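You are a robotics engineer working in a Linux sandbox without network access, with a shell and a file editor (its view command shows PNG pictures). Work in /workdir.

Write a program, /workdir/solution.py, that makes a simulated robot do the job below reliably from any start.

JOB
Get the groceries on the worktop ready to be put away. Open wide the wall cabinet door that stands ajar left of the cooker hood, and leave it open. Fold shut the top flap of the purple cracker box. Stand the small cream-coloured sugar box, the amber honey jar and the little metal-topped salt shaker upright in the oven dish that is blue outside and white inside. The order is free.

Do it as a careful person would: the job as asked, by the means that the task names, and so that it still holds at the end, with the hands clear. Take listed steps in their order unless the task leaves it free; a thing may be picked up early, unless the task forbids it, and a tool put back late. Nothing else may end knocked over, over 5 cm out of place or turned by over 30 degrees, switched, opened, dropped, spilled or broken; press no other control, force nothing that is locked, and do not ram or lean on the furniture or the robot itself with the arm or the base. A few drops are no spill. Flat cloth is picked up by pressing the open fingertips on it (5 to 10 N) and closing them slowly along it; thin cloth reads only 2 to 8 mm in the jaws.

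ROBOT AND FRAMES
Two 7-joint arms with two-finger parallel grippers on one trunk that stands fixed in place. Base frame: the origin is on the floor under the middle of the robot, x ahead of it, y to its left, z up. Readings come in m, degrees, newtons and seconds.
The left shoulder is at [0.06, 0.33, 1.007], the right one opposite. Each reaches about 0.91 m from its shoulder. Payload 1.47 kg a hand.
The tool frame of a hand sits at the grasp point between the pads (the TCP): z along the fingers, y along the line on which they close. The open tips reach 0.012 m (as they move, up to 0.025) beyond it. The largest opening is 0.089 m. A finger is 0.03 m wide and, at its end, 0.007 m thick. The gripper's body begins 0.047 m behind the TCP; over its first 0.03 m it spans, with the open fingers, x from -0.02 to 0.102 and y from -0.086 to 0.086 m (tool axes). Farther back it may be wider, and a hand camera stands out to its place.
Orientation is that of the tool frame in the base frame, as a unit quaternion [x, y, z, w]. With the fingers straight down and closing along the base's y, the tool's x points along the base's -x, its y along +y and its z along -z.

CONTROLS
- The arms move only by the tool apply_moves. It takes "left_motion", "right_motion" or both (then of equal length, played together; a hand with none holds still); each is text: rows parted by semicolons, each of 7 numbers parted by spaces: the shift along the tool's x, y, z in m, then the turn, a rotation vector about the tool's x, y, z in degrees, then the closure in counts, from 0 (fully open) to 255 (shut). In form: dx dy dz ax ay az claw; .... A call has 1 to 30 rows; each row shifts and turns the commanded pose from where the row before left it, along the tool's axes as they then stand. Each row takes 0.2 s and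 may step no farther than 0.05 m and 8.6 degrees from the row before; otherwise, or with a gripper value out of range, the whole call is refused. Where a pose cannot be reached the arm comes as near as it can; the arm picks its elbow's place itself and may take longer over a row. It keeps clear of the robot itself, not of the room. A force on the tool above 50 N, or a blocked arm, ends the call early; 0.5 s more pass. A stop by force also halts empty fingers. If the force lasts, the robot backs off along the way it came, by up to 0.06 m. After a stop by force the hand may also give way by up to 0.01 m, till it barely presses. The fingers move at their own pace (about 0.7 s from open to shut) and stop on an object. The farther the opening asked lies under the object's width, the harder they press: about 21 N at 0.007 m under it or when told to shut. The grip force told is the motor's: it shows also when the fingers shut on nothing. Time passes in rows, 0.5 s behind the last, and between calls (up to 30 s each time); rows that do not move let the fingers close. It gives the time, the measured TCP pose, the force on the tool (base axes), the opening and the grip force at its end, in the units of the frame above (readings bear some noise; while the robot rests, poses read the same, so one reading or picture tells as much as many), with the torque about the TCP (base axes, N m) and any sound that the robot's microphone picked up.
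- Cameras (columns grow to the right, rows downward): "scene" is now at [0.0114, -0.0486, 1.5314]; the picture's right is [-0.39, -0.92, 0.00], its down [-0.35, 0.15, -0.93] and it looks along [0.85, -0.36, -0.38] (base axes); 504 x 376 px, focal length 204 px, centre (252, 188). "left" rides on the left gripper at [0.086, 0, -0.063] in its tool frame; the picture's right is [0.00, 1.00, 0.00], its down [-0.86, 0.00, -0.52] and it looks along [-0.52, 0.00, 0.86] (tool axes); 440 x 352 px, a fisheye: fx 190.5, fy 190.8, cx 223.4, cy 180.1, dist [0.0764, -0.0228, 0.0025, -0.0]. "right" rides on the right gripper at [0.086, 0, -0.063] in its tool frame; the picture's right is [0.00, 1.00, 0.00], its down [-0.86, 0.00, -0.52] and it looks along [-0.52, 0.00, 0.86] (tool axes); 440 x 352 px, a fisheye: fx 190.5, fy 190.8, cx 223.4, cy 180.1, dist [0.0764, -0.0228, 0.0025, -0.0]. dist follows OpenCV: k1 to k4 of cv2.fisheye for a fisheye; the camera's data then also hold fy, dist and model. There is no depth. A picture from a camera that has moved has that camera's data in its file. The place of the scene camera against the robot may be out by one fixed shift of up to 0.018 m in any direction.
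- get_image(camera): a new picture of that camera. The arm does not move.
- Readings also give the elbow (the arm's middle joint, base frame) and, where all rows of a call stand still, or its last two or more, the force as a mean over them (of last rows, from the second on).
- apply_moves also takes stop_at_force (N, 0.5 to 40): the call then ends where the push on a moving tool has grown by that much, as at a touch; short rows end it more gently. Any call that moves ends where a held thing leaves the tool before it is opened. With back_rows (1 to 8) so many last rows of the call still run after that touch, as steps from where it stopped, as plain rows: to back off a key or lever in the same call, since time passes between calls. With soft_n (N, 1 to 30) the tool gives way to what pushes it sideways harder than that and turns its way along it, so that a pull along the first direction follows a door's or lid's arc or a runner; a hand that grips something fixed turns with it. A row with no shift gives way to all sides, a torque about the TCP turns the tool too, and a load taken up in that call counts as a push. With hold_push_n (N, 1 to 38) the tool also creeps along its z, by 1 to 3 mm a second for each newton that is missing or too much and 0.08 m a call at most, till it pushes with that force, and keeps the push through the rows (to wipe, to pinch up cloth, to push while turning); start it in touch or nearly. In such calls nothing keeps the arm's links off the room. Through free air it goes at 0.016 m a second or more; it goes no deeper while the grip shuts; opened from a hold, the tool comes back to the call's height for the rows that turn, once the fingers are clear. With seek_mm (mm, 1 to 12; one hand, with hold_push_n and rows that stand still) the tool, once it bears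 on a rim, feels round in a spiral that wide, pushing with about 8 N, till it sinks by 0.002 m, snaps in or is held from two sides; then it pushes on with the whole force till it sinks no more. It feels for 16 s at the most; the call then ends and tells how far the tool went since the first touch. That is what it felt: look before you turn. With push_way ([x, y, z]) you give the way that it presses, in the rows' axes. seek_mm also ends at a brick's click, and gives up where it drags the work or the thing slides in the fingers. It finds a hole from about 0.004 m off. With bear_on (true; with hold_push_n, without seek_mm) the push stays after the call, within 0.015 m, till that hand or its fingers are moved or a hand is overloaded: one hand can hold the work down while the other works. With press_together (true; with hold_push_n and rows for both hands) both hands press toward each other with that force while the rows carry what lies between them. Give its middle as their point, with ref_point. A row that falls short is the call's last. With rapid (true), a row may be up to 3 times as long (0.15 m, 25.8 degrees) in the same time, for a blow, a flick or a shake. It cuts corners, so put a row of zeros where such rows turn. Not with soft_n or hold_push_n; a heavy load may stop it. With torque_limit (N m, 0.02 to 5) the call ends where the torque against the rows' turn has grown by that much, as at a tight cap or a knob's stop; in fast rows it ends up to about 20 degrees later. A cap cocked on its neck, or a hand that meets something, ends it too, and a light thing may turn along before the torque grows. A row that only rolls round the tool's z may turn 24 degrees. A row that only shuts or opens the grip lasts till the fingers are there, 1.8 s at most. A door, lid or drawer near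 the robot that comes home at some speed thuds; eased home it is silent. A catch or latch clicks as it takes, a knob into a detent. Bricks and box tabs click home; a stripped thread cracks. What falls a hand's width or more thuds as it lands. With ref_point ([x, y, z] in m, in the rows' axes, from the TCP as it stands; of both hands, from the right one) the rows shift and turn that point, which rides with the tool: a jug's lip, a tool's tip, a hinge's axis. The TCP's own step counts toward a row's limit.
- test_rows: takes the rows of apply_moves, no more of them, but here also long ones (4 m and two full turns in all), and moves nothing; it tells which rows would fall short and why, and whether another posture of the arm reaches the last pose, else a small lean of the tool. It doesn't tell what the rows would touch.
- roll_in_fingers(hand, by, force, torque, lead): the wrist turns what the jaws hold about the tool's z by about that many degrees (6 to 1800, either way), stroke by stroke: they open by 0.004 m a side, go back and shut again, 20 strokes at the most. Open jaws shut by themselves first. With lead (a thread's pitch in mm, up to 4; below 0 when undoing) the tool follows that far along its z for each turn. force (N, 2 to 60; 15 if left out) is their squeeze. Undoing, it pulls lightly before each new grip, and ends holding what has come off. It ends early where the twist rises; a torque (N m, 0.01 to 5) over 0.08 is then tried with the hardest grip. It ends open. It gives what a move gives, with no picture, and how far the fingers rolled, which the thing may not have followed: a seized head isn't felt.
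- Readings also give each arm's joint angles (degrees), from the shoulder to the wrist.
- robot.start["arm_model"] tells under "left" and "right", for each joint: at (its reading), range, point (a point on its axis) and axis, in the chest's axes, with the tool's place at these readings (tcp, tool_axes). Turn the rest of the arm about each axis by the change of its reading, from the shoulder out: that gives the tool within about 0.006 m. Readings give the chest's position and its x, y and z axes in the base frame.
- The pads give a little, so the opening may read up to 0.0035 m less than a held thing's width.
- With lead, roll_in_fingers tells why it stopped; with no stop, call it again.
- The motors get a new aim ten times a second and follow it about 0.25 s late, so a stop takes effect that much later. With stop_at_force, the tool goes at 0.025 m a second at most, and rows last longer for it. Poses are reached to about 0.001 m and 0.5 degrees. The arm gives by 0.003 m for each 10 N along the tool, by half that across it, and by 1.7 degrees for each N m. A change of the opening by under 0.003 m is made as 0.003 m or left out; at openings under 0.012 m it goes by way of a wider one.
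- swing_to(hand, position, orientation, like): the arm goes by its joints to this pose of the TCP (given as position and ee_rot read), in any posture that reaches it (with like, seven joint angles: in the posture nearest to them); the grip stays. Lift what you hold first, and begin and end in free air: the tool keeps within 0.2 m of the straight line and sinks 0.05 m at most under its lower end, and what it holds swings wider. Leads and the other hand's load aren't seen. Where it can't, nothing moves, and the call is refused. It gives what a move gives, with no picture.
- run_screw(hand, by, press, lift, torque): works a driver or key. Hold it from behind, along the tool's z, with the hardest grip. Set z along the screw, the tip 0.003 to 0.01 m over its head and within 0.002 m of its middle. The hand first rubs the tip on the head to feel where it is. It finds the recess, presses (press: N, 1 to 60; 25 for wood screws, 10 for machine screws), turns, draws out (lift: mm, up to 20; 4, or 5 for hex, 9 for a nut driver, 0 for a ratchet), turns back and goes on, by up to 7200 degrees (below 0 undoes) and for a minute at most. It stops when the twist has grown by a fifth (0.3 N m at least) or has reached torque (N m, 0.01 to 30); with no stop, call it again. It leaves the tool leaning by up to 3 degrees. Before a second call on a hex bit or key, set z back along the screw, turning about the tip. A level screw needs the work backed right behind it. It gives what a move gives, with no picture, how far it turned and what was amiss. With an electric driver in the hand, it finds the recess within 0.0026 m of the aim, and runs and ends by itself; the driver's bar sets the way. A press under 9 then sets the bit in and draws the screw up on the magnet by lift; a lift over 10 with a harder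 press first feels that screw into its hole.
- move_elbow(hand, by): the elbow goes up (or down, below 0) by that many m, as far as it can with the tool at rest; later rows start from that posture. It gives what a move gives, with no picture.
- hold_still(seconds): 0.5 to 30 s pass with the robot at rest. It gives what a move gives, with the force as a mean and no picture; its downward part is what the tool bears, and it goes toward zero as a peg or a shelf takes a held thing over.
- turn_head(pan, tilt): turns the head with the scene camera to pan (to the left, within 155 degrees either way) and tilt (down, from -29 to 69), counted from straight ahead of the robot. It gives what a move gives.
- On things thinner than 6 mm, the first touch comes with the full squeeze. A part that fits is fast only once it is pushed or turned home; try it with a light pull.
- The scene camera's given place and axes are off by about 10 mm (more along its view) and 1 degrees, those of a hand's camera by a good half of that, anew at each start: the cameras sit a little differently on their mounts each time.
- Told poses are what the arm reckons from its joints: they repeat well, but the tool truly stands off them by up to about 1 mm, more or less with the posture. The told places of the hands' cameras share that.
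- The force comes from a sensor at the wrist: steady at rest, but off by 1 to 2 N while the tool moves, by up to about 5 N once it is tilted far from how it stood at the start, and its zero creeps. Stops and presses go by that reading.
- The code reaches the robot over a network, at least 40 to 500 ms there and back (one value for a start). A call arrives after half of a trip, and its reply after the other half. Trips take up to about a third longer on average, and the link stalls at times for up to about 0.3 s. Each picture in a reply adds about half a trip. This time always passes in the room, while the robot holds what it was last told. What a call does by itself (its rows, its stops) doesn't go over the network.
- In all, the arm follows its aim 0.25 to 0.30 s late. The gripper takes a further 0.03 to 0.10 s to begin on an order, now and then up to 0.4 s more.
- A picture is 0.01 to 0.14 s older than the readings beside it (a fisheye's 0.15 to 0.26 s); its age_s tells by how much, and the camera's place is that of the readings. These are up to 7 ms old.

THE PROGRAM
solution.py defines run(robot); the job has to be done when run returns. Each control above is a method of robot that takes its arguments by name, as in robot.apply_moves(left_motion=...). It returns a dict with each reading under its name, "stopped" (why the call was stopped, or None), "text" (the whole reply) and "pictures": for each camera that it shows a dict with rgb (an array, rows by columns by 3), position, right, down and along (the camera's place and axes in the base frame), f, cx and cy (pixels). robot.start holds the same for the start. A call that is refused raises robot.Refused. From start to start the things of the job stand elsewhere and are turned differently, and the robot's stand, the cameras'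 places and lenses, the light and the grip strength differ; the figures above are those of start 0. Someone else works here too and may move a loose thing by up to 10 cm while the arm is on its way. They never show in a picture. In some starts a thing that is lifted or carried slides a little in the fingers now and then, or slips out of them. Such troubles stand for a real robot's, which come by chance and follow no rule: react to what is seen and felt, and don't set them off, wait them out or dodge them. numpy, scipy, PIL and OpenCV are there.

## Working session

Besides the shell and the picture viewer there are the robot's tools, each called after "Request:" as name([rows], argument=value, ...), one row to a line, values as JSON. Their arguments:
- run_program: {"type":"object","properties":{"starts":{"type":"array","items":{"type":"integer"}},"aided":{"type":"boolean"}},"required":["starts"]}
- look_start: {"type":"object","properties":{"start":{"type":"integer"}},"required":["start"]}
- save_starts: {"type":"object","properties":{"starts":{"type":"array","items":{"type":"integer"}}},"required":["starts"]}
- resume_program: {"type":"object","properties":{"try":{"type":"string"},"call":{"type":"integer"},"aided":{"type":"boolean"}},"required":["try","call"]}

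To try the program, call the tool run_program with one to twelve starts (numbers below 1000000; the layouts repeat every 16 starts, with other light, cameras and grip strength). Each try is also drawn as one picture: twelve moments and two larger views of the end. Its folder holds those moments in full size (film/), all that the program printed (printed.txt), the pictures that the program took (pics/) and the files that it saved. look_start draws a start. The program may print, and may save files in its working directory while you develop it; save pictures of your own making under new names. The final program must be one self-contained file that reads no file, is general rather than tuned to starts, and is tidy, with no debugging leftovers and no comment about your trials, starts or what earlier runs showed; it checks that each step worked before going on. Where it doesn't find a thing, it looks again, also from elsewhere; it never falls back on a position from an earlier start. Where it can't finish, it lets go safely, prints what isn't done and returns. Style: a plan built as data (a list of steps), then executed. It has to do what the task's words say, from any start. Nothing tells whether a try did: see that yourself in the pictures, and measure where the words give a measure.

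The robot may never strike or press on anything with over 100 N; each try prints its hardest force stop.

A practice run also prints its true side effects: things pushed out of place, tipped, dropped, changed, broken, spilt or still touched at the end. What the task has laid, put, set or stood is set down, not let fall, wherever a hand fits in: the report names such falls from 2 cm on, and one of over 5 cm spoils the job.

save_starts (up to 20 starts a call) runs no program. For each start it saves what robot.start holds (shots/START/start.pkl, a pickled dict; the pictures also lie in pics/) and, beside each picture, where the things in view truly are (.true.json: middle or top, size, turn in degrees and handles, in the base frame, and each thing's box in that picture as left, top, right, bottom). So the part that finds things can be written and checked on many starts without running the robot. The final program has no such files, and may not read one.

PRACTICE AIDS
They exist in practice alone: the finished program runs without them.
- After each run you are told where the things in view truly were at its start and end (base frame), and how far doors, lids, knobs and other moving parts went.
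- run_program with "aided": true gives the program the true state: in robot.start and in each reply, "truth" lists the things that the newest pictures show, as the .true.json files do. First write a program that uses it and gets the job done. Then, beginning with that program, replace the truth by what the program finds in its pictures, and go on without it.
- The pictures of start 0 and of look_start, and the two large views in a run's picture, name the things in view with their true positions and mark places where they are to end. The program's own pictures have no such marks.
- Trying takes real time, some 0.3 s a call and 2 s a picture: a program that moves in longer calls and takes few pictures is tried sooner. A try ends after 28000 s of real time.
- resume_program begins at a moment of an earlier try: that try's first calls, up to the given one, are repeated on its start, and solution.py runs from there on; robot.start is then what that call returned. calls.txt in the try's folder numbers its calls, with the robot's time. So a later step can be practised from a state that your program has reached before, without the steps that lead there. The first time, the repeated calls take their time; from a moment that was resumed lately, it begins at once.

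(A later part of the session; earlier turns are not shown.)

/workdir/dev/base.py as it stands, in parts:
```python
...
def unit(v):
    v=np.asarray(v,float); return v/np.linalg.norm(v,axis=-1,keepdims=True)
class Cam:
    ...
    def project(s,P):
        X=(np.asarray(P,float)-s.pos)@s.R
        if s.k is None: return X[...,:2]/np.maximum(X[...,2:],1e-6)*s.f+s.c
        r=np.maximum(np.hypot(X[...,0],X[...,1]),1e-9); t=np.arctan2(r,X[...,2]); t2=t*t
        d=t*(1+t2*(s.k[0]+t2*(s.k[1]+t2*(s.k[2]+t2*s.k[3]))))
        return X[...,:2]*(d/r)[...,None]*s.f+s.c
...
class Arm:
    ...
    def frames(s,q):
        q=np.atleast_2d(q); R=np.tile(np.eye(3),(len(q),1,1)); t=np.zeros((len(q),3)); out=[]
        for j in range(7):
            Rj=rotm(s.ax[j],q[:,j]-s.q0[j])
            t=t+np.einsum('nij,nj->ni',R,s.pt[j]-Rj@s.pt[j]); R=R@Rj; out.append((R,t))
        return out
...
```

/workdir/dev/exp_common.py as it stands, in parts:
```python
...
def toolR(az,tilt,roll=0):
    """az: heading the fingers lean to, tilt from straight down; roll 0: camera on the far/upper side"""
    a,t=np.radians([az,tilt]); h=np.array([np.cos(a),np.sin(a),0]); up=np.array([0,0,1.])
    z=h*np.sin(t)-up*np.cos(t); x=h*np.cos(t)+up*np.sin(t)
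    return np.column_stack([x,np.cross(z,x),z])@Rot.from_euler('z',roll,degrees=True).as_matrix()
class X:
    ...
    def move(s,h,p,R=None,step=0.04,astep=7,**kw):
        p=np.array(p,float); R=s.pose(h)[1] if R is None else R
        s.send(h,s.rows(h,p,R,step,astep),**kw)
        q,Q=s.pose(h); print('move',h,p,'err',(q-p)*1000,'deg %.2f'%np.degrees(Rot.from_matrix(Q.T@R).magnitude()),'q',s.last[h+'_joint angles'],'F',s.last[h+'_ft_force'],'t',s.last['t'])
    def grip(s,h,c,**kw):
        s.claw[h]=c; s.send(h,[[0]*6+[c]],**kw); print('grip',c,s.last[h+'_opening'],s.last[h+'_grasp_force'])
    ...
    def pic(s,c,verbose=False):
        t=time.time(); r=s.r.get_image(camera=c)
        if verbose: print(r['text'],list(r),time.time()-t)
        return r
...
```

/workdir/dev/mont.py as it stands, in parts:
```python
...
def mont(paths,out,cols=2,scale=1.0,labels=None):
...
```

View /workdir/dev/m1.png

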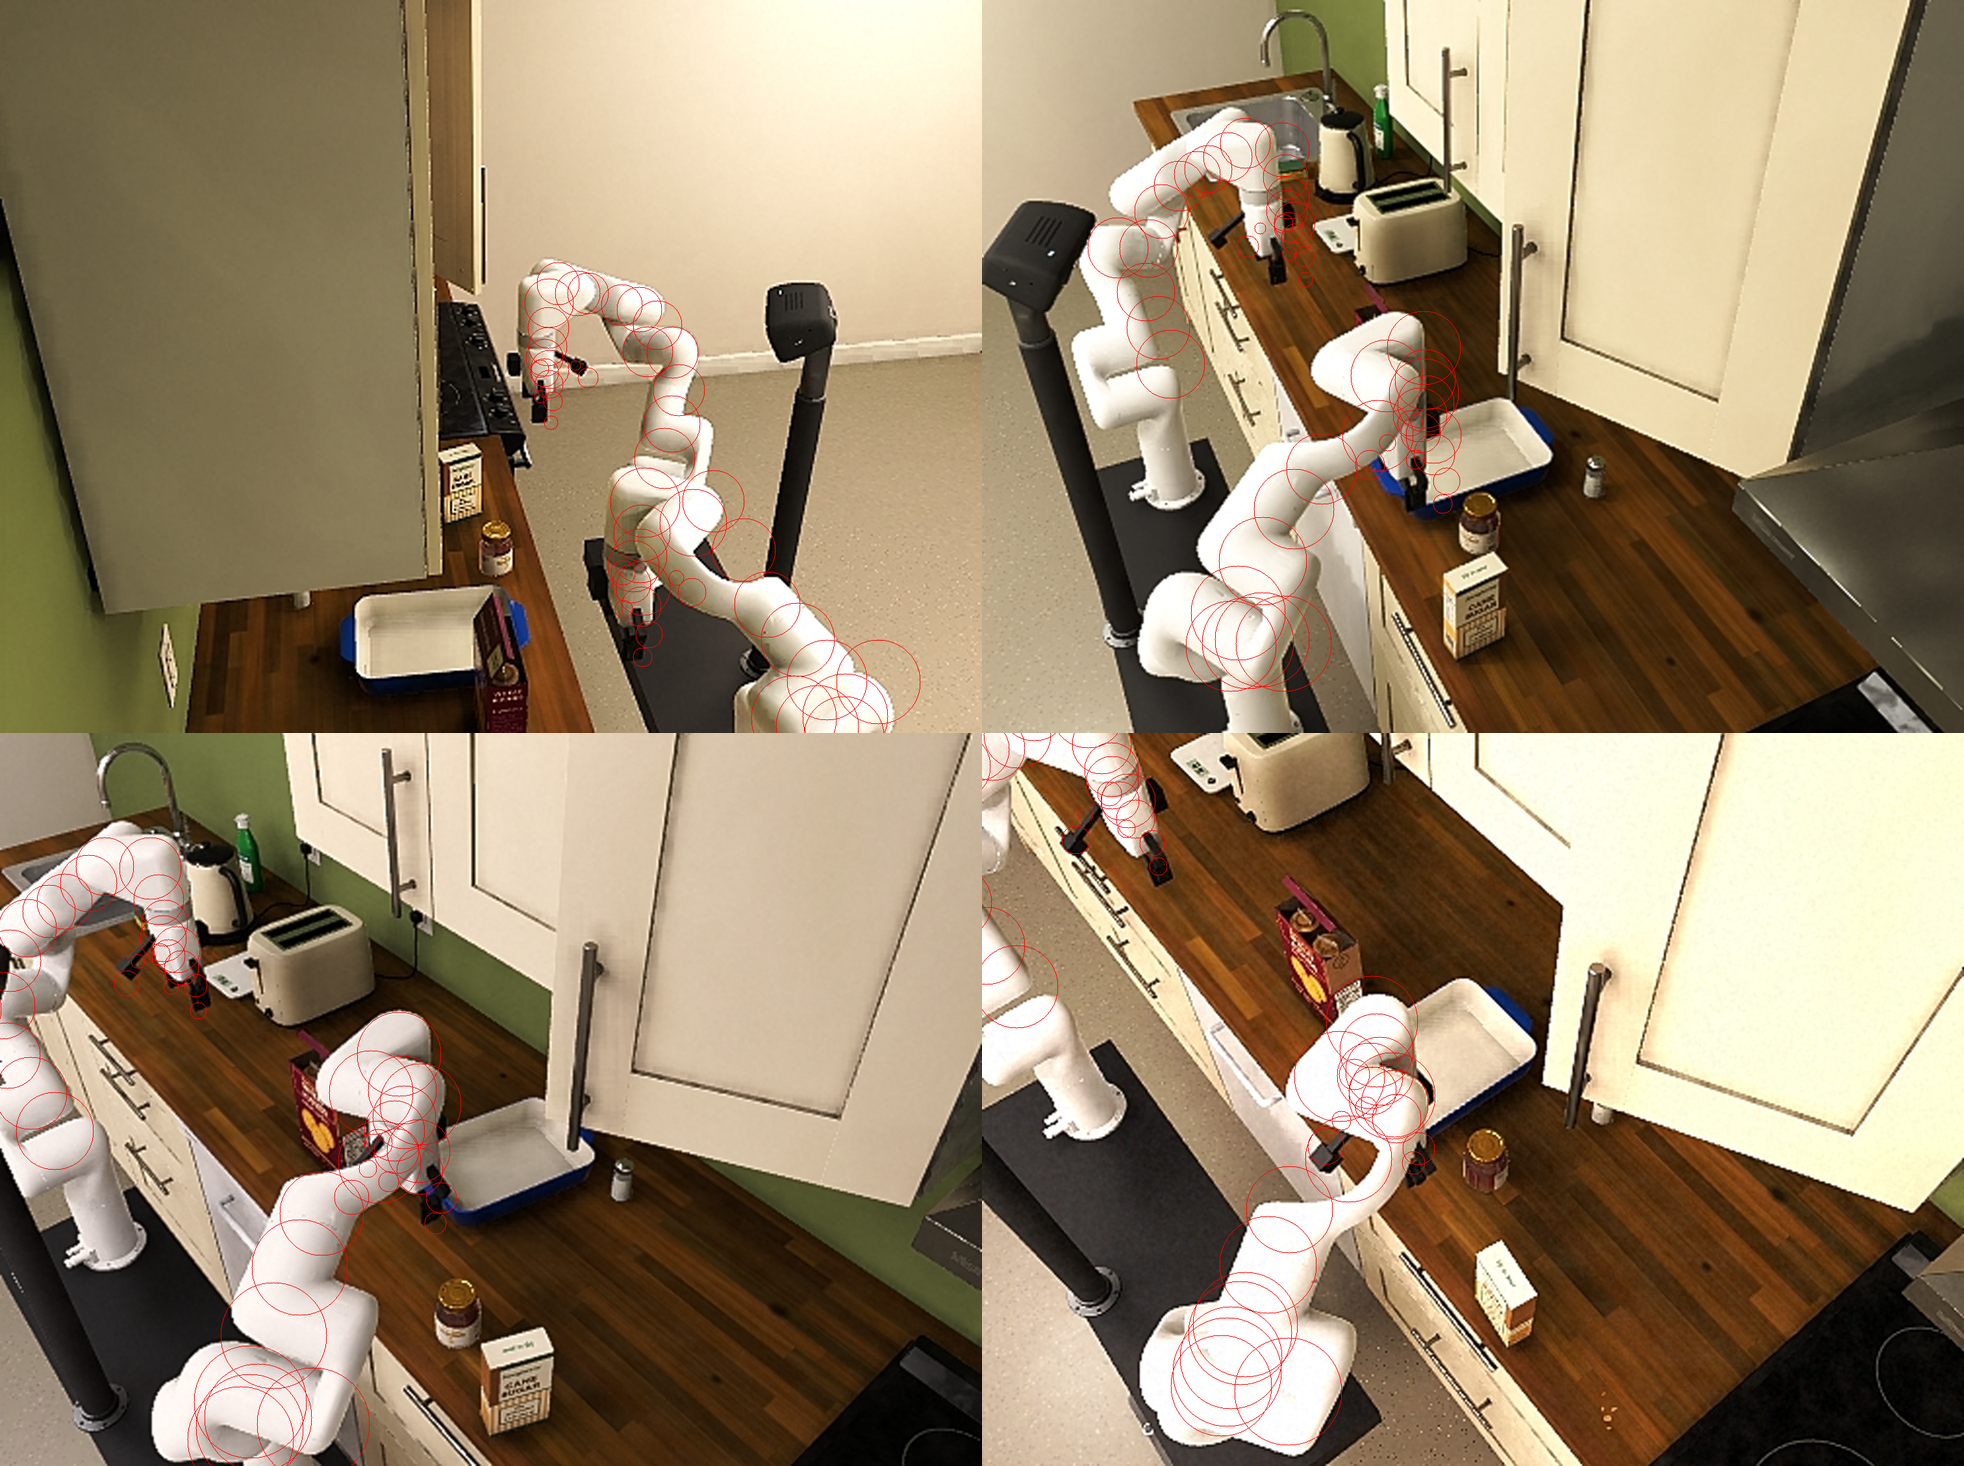

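View /workdir/dev/m2.png

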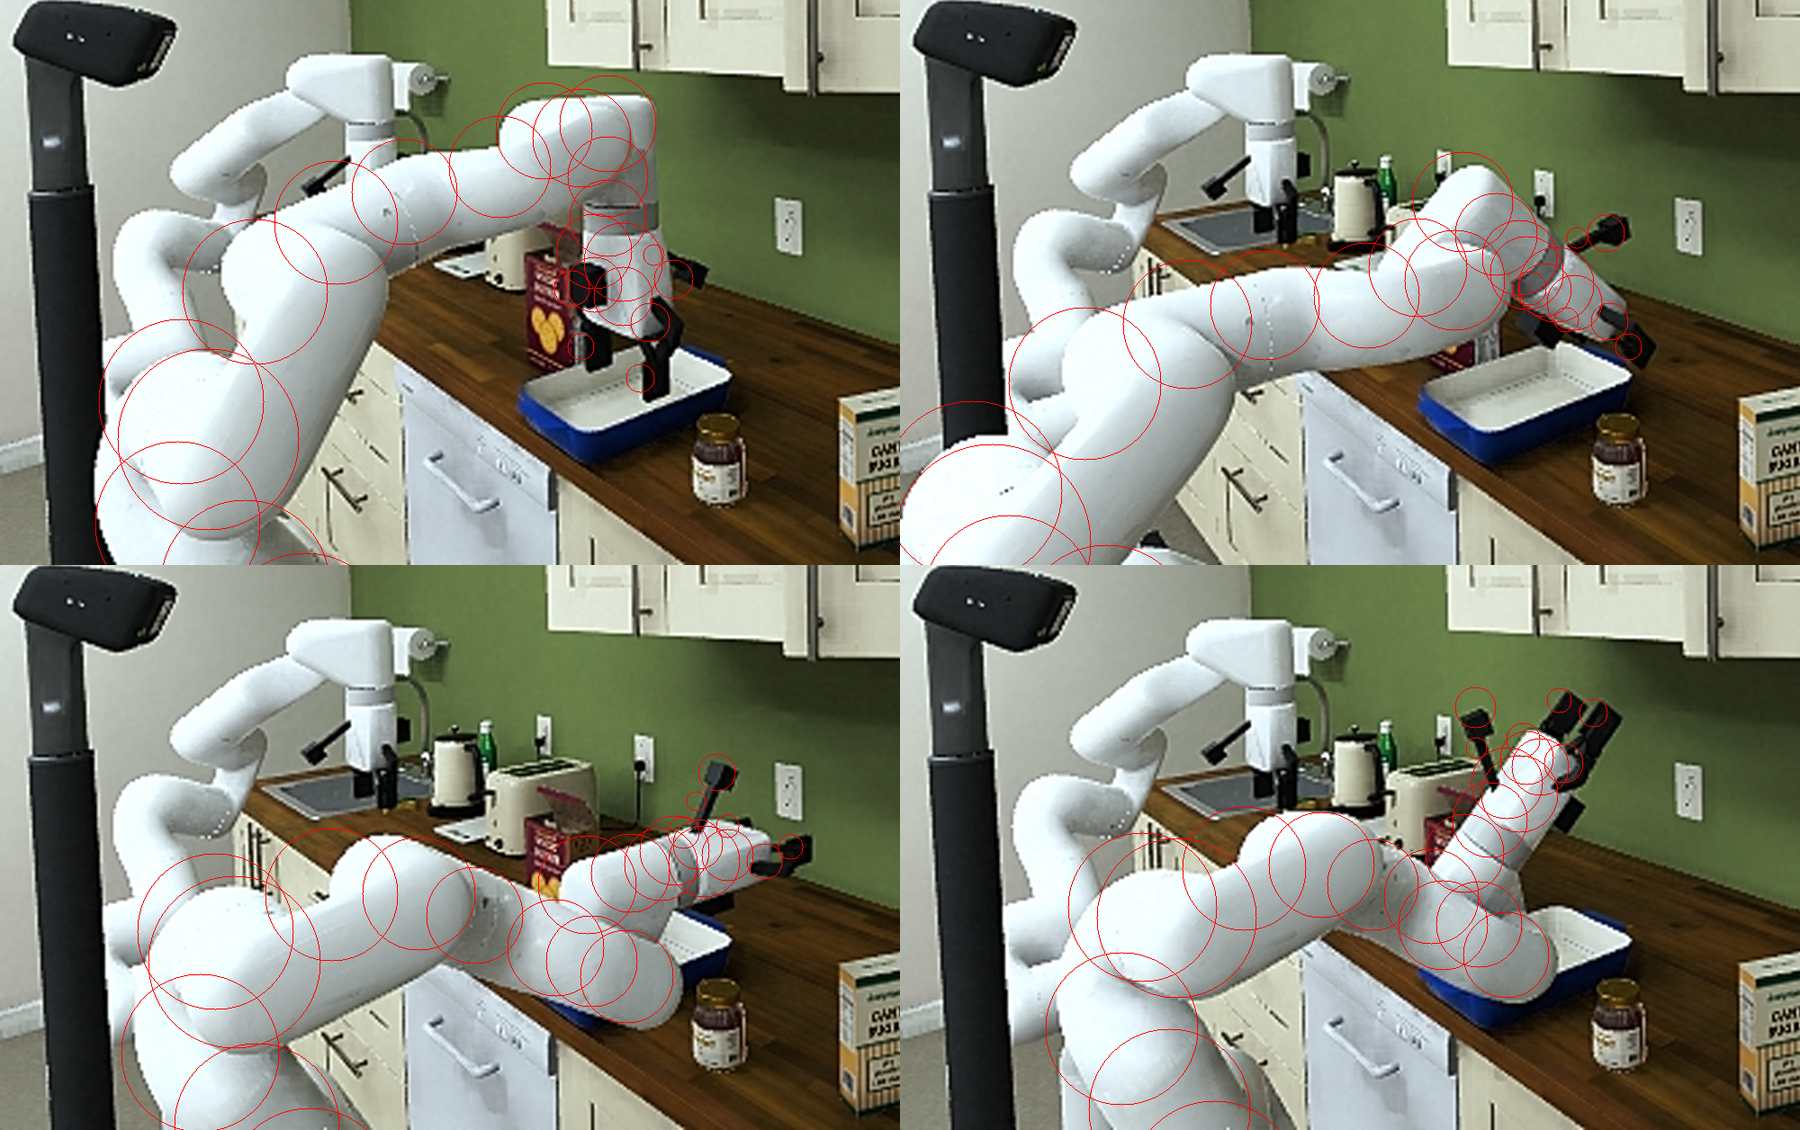

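```bash
cd /workdir; cat > dev/e3.py <<'E'
def run(robot):
    x=X(robot); out=[]
    x.move('right',[0.33,-0.33,1.20],toolR(0,0,-120))
    x.move('right',[0.40,-0.33,1.22],toolR(0,30,-50))
    x.move('right',[0.55,-0.33,1.22],toolR(0,60,0))
    x.move('left',[0.33,0.33,1.20],toolR(0,0,120))
    x.move('left',[0.40,0.33,1.24],toolR(0,20,50))
    x.move('left',[0.52,0.33,1.26],toolR(0,60,0))
    def snap(cams):
        for c in cams:
            r=x.pic(c); out.append((r['pictures'][c],x.last['left_joint angles'],x.last['right_joint angles']))
    snap(['scene'])
    x.move('left',[0.50,0.10,1.30],toolR(-60,95,0)); snap(['left'])
    x.move('left',[0.45,-0.05,1.30],toolR(-90,100,0)); snap(['left','scene'])
    x.move('right',[0.60,-0.33,1.20],toolR(0,45,0)); snap(['left','scene'])
    x.grip('right',255); snap(['left'])
    x.move('left',[0.52,0.33,1.26],toolR(0,60,0))
    x.move('right',[0.55,-0.33,1.22],toolR(0,90,0)); snap(['scene'])
    x.move('right',[0.45,0.0,1.30],toolR(80,100,0)); snap(['right','scene'])
    pickle.dump(out,open('arm.pkl','wb'))
E
cat dev/base.py dev/exp_common.py dev/e3.py > solution.py
```

```text
(no output)
```

Request:
run_program(starts=[5,4], aided=true)

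```text
start 5: the program ran to its end; ended at 39 s after 23 calls; force stops 0; side effects: none; picture: runs/006_start5/film.png
truly, at the start (base frame, m): middle wall cabinet right door middle [0.528, -0.639, 1.846], turned to 29.0 degrees (shut 0.0, open 100.0); cracker box flap middle [0.512, 0.14, 1.158], turned to 59.9 degrees (shut 0.0, open 190.0); sugar box middle [0.373, -0.508, 1.0], turned -97.0 degrees; oven dish middle [0.56, -0.1, 0.945], turned 0.0 degrees; honey jar middle [0.503, -0.305, 0.963], turned 80.0 degrees; salt shaker middle [0.726, -0.34, 0.959], turned 114.0 degrees; sugar box flap middle [0.369, -0.507, 1.085], turned to -0.0 degrees (shut 0.0, open 190.0); lid middle [0.503, -0.305, 1.007], turned 80.0 degrees; cracker sleeve middle [0.5, 0.174, 1.019], turned -90.0 degrees; cracker box middle [0.5, 0.14, 1.02], turned -90.0 degrees; cracker sleeve middle [0.5, 0.106, 1.019], turned -70.0 degrees
truly, at the end (base frame, m): middle wall cabinet right door middle [0.528, -0.639, 1.846], turned to 29.0 degrees (shut 0.0, open 100.0); cracker box flap middle [0.512, 0.14, 1.158], turned to 59.7 degrees (shut 0.0, open 190.0); sugar box middle [0.373, -0.508, 1.0], turned -97.0 degrees; oven dish middle [0.56, -0.1, 0.945], turned 0.0 degrees; honey jar middle [0.503, -0.305, 0.963], turned 80.0 degrees; salt shaker middle [0.726, -0.34, 0.959], turned 114.0 degrees; cracker sleeve middle [0.5, 0.174, 1.019], turned -90.0 degrees; cracker sleeve middle [0.5, 0.106, 1.019], turned -70.0 degrees; cracker box middle [0.5, 0.14, 1.02], turned -90.0 degrees; lid middle [0.503, -0.305, 1.007], turned 80.0 degrees; toaster lever middle [0.736, 0.64, 1.041], slid to -0.0 (shut 0.0, open 0.076)
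truly, parts that move: middle wall cabinet right door turns from 0 (shut) to 100 (open) degrees: 29 at the start, 29 to 29 on the way, 29 at the end; cracker box flap turns from 0 (shut) to 190 (open) degrees: 59.9 at the start, 59.5 to 59.9 on the way, 59.7 at the end; sugar box flap turns from 0 (shut) to 190 (open) degrees: -0 at the start, -0 to -0 on the way, -0 at the end; toaster browning dial turns from 0 (shut) to 250 (open) degrees: 100 at the start, 100 to 100 on the way, 100 at the end; toaster lever slides from 0 (shut) to 76 (open) mm: -0 at the start, -0 to -0 on the way, -0 at the end
move right [ 0.33 -0.33  1.2 ] err [ 0.   0.2 -0.5] deg 0.36 q [40.0, -37.3, -21.3, 107.0, -13.2, 108.1, -101.6] F [0.0, -0.1, 0.1] t 2.5
move right [ 0.4  -0.33  1.22] err [ 0.2 -1.   0.5] deg 0.57 q [15.8, -45.7, -8.0, 123.3, -10.8, 72.3, -40.2] F [0.4, 0.0, -1.5] t 5.6
move right [ 0.55 -0.33  1.22] err [-0.3  1.2  0. ] deg 0.30 q [1.9, -32.5, -1.6, 135.9, -2.1, 16.8, 1.6] F [0.2, -0.5, -1.6] t 8.2
move left [0.33 0.33 1.2 ] err [-0.2 -0.8  0.4] deg 0.27 q [65.6, -45.3, -30.6, 105.6, -23.3, 113.7, -86.8] F [-0.1, -0.1, 0.3] t 10.8
move left [0.4  0.33 1.24] err [0.2 1.  0. ] deg 0.24 q [44.6, -40.2, -22.2, 107.8, -22.6, 91.0, -29.1] F [-0.3, 0.5, -0.3] t 13.8
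move left [0.52 0.33 1.26] err [0.  0.  0.6] deg 0.20 q [25.0, -40.5, -18.9, 131.5, -31.6, 29.2, 22.8] F [-0.5, 0.3, -0.2] t 16.7
move left [0.5 0.1 1.3] err [ 0.8 -0.8  0. ] deg 0.05 q [99.3, -63.3, -60.3, 135.8, -32.2, -6.2, -18.8] F [-0.4, 0.1, -0.4] t 20.0
move left [ 0.45 -0.05  1.3 ] err [-0.5  0.7  0.7] deg 0.21 q [137.3, -83.5, -63.8, 122.2, -35.6, 9.9, -32.7] F [0.0, 0.1, -0.7] t 22.2
move right [ 0.6  -0.33  1.2 ] err [ 0.4 -0.8  0.2] deg 0.12 q [2.3, -17.7, -2.1, 117.4, -1.4, 35.2, 0.9] F [0.1, -0.7, -1.6] t 24.6
grip 255 0.0 19.7
move left [0.52 0.33 1.26] err [ 1.9 -0.7 -1.9] deg 0.63 q [27.9, -40.9, -21.1, 131.6, -34.9, 29.4, 25.3] F [-0.6, -0.2, 0.2] t 31.1
move right [ 0.55 -0.33  1.22] err [-0.9  0.6  0.1] deg 0.46 q [-4.4, -24.5, 3.4, 153.0, -1.7, -38.8, 2.7] F [0.7, -0.1, -1.7] t 33.4
move right [0.45 0.   1.3 ] err [ 0.4 -1.1  0.5] deg 0.30 q [39.0, 6.2, -29.3, 108.8, -69.8, -77.7, 62.6] F [2.0, 1.9, 1.1] t 37.8

start 4: the program ran to its end; ended at 34 s after 23 calls; force stops 0; side effects: none; picture: runs/006_start4/film.png
truly, at the start (base frame, m): middle wall cabinet right door middle [0.578, -0.589, 1.846], turned to 29.0 degrees (shut 0.0, open 100.0); cracker box flap middle [0.562, 0.19, 1.158], turned to 59.9 degrees (shut 0.0, open 190.0); sugar box middle [0.512, -0.422, 1.0], turned 147.0 degrees; oven dish middle [0.518, -0.07, 0.945], turned 5.0 degrees; honey jar middle [0.478, -0.273, 0.963], turned 24.0 degrees; salt shaker middle [0.743, -0.357, 0.959], turned -47.0 degrees; sugar box flap middle [0.514, -0.419, 1.085], turned to -0.0 degrees (shut 0.0, open 190.0); lid middle [0.478, -0.273, 1.007], turned 24.0 degrees; cracker sleeve middle [0.55, 0.224, 1.019], turned -90.0 degrees; cracker box middle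 [0.55, 0.19, 1.02], turned -90.0 degrees; cracker sleeve middle [0.55, 0.156, 1.019], turned -70.0 degrees
truly, at the end (base frame, m): middle wall cabinet right door middle [0.578, -0.589, 1.846], turned to 29.0 degrees (shut 0.0, open 100.0); cracker box flap middle [0.562, 0.19, 1.158], turned to 59.9 degrees (shut 0.0, open 190.0); sugar box middle [0.512, -0.422, 1.0], turned 147.0 degrees; oven dish middle [0.518, -0.07, 0.945], turned 5.0 degrees; honey jar middle [0.478, -0.273, 0.963], turned 24.0 degrees; salt shaker middle [0.743, -0.357, 0.959], turned -47.0 degrees; cracker sleeve middle [0.55, 0.224, 1.019], turned -90.0 degrees; cracker box middle [0.55, 0.19, 1.02], turned -90.0 degrees; cracker sleeve middle [0.55, 0.156, 1.019], turned -70.0 degrees; lid middle [0.478, -0.273, 1.007], turned 24.0 degrees
truly, parts that move: middle wall cabinet right door turns from 0 (shut) to 100 (open) degrees: 29 at the start, 29 to 29 on the way, 29 at the end; cracker box flap turns from 0 (shut) to 190 (open) degrees: 59.9 at the start, 59.9 to 59.9 on the way, 59.9 at the end; sugar box flap turns from 0 (shut) to 190 (open) degrees: -0 at the start, -0 to -0 on the way, -0 at the end
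move right [ 0.33 -0.33  1.2 ] err [0.5 0.4 0.4] deg 0.15 q [40.0, -37.2, -21.2, 106.9, -13.4, 108.0, -101.2] F [0.0, 0.0, 0.4] t 2.4
move right [ 0.4  -0.33  1.22] err [-0.1 -0.3 -0.7] deg 0.27 q [16.2, -45.6, -8.3, 123.2, -10.7, 72.6, -40.8] F [0.1, -0.1, 0.2] t 5.2
move right [ 0.55 -0.33  1.22] err [-0.2 -0.7  0.7] deg 0.38 q [1.9, -32.5, -1.9, 135.8, -1.9, 16.7, 1.3] F [0.1, -0.1, 0.3] t 7.6
move left [0.33 0.33 1.2 ] err [ 0.6  0.3 -0.3] deg 0.19 q [65.6, -45.6, -30.6, 105.9, -23.5, 113.5, -86.8] F [-0.4, 0.0, 0.0] t 10.1
move left [0.4  0.33 1.24] err [-0.3 -0.2 -0.1] deg 0.17 q [44.5, -40.2, -22.1, 107.9, -22.3, 90.9, -29.0] F [-1.0, 1.2, 0.4] t 12.9
move left [0.52 0.33 1.26] err [-0.3 -0.8  0.1] deg 0.36 q [24.8, -40.4, -18.4, 131.3, -31.4, 29.8, 22.5] F [-2.8, 1.5, 1.5] t 15.5
move left [0.5 0.1 1.3] err [-0.2  0.1  0. ] deg 0.30 q [99.2, -63.5, -60.1, 135.9, -31.4, -6.0, -19.4] F [-5.3, 1.1, 1.2] t 18.2
move left [ 0.45 -0.05  1.3 ] err [0.  1.2 0.1] deg 0.19 q [137.2, -83.6, -63.8, 122.3, -35.1, 9.7, -33.4] F [-4.5, 1.0, 1.6] t 20.9
move right [ 0.6  -0.33  1.2 ] err [-0.3  0.1  0.6] deg 0.38 q [2.0, -17.8, -1.7, 117.6, -1.2, 35.0, 1.1] F [-0.1, 0.0, 0.7] t 22.4
grip 255 0.0 22.6
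move left [0.52 0.33 1.26] err [ 0.4 -0.5  0.5] deg 0.11 q [28.8, -41.1, -21.3, 130.9, -35.9, 30.8, 25.6] F [-3.2, 1.8, 0.9] t 28.4
move right [ 0.55 -0.33  1.22] err [0.2 0.3 0.5] deg 0.23 q [-3.2, -24.8, 2.1, 152.6, -2.0, -37.6, 2.3] F [0.1, 0.0, 0.0] t 30.4
move right [0.45 0.   1.3 ] err [-0.7 -0.6  0.2] deg 0.29 q [42.1, 6.1, -32.3, 109.6, -69.1, -77.8, 61.9] F [-0.2, -0.6, -0.2] t 33.6
```

```bash
cd /workdir; cat > dev/t3.py <<'E'
exec(open('dev/base.py').read()); exec(open('dev/exp_common.py').read())
from PIL import Image
import sys; sys.path.insert(0,'dev'); from mont import mont
S=[(1,0,0,0.06,0.07),(1,0,0,0.14,0.065),(2,0.0,0,0.22,0.06),(2,0.0525,0,0.293,0.06),(3,0.0525,-0.085,0.293,0.055),(3,0.015,-0.075,0.36,0.05),(3,-0.025,-0.05,0.42,0.05),(3,-0.025,0,0.43,0.05),(4,-0.025,0,0.49,0.045),(4,-0.025,-0.03,0.56,0.04),(4,-0.025,-0.065,0.6355,0.045),(4,-0.025,0.0,0.6355,0.045),
(5,-0.06,0.06,0.6355,0.045),(5,-0.101,0,0.6355,0.05),(5,-0.101,0,0.69,0.042)]
G=[(0,0,-0.15,0.04),(0,0.025,-0.11,0.04),(0,-0.025,-0.11,0.04),(0,0.025,-0.075,0.03),(0,-0.025,-0.075,0.03),(0.088,0,-0.068,0.022),(0.06,0,-0.1,0.012),(-0.045,0,-0.105,0.025)]
def draw(st,pic,hand,q,img,k):
    a=Arm(st,hand); F0=a.frames(np.zeros(7)); F=a.frames(np.radians(q)); c=Cam(pic)
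    pts=[]
    for l,x,y,z,r in S:
        w=a.pt[0]+[x,y,z]; loc=F0[l][0][0].T@(w-F0[l][1][0]); pts.append((F[l][0][0]@loc+F[l][1][0],r))
    p,R,_=a.fk(np.radians(q))
    for x,y,z,r in G: pts.append((p[0]+R[0]@[x,y,z],r))
    for P,r in pts:
        d=unit(P-c.pos); e1=unit(np.cross(d,[0.1,0.2,1])); e2=np.cross(d,e1); t=np.linspace(0,6.283,30)[:,None]
        if d@c.R[:,2]<0.1: continue
        uv=c.project(P+r*(np.cos(t)*e1+np.sin(t)*e2))
        cv2.polylines(img,[((uv+0.5)*k).astype(np.int32)],True,(255,0,0),1)
for s,o in ((5,'m1'),(4,'m2')):
    st=pickle.load(open(f'shots/{s}/start.pkl','rb')); ims=[]
    for pic,ql,qr in pickle.load(open(f'runs/006_start{s}/arm.pkl','rb')):
        img=cv2.resize(pic['rgb'],None,fx=2,fy=2,interpolation=cv2.INTER_CUBIC)
        own=[h for h,q in(('left',ql),('right',qr)) if np.linalg.norm(Arm(st,h).fk(np.radians(q))[0][0]-pic['position'])<0.13]
        for h,q in(('left',ql),('right',qr)):
            if h not in own: draw(st,pic,h,q,img,2)
        ims.append(Image.fromarray(img))
    mont([ims[i] for i in ([0,7,2,5,8,1] if s==5 else [0,7,2,6,8,4])],f'dev/{o}.png',2,0.85)
E
python3 dev/t3.py
```

```text
(no output)
```

View /workdir/dev/m1.png

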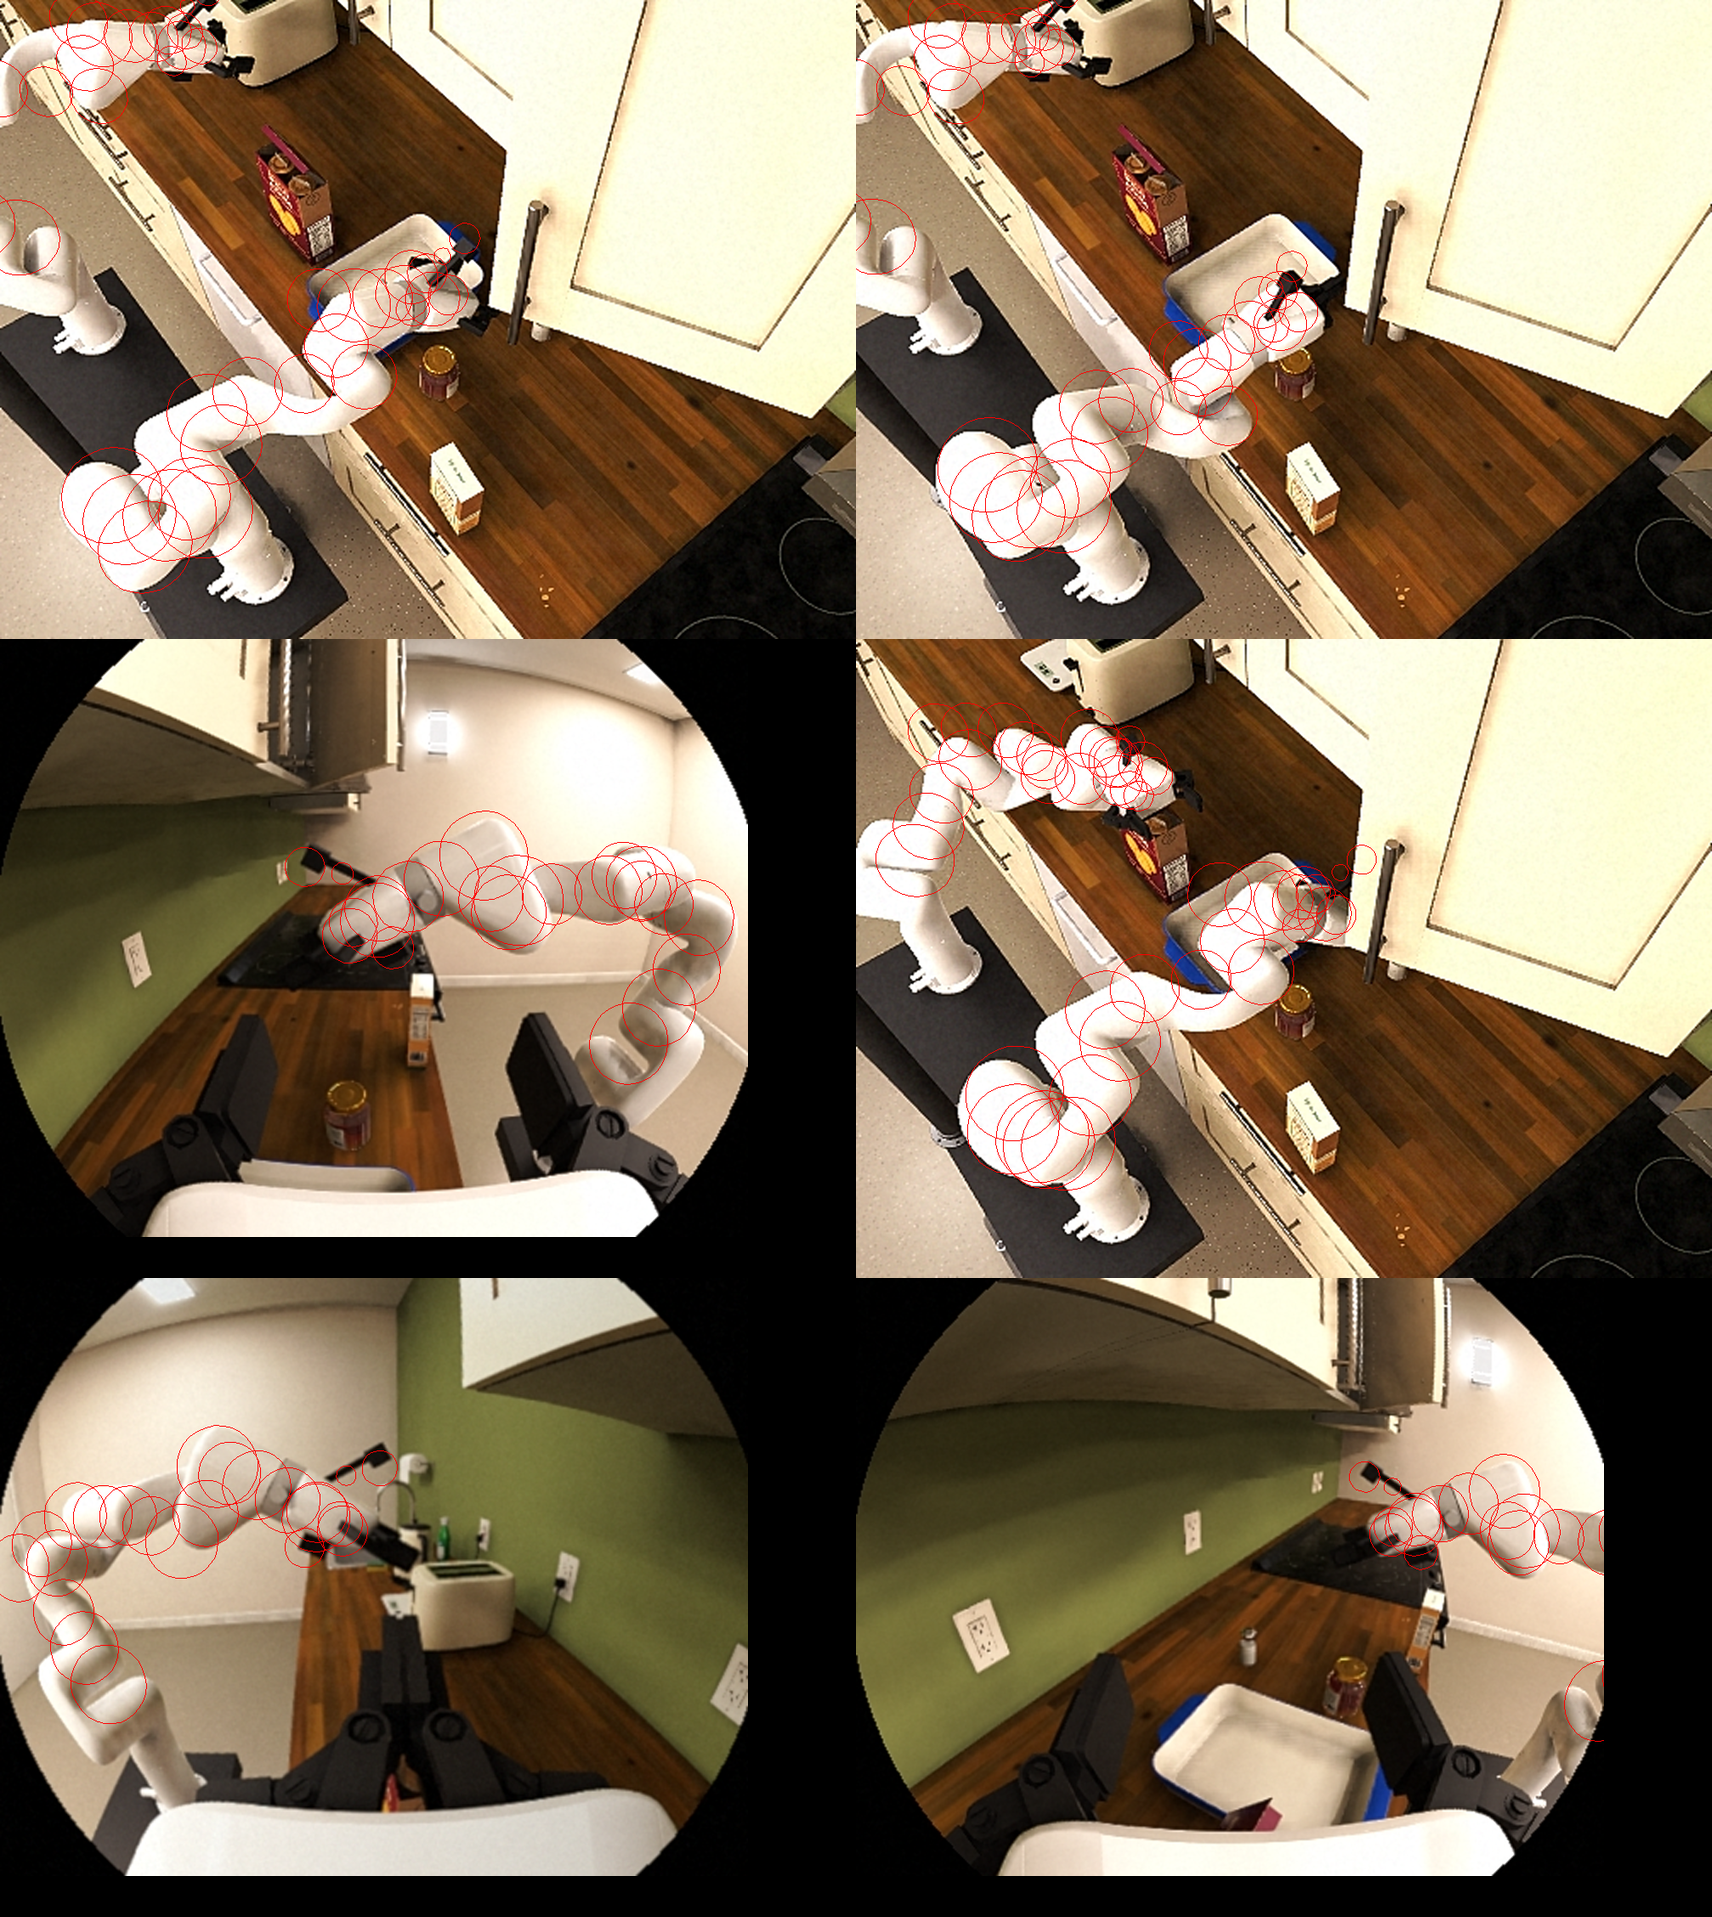

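```bash
cd /workdir; cat > dev/t4.py <<'E'
exec(open('dev/base.py').read()); exec(open('dev/exp_common.py').read())
from PIL import Image
import sys; sys.path.insert(0,'dev'); from mont import mont
def load(p):
    d=json.load(open(p+'.json')); d['rgb']=np.array(Image.open(p+'.png').convert('RGB')); return Cam(d)
def ortho(c,cx,cy,z,yaw,hx,hy,res=0.0005):
    u,v=np.meshgrid(np.arange(-hx,hx,res),np.arange(-hy,hy,res)); a=np.radians(yaw)
    P=np.stack([cx+u*np.cos(a)-v*np.sin(a),cy+u*np.sin(a)+v*np.cos(a),u*0+z],-1)
    uv=c.project(P).astype(np.float32); im=cv2.remap(c.rgb,uv[...,0],uv[...,1],cv2.INTER_CUBIC)
    for g in np.arange(-0.2,0.2,0.05):
        cv2.line(im,(int((g+hx)/res),0),(int((g+hx)/res),2000),(255,0,0),1); cv2.line(im,(0,int((g+hy)/res)),(2000,int((g+hy)/res)),(255,0,0),1)
    return Image.fromarray(im)
c=load('shots/4/pics/000_right'); c2=load('shots/6/pics/000_scene'); c3=load('shots/8/pics/000_scene')
ims=[ortho(c,0.518,-0.07,z,5,0.2,0.14) for z in(0.975,0.924)]+[ortho(c3,0.66,0,z,0,0.2,0.14) for z in(0.975,0.924)]
mont(ims,'dev/m1.png',2,1)
import glob
fs=sorted(glob.glob('runs/005_start9/pics/*left.png')); mont([fs[i] for i in(1,2,3,7,12,-1)],'dev/m2.png',3,1.3)
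E
python3 dev/t4.py
```

```text
(no output)
```

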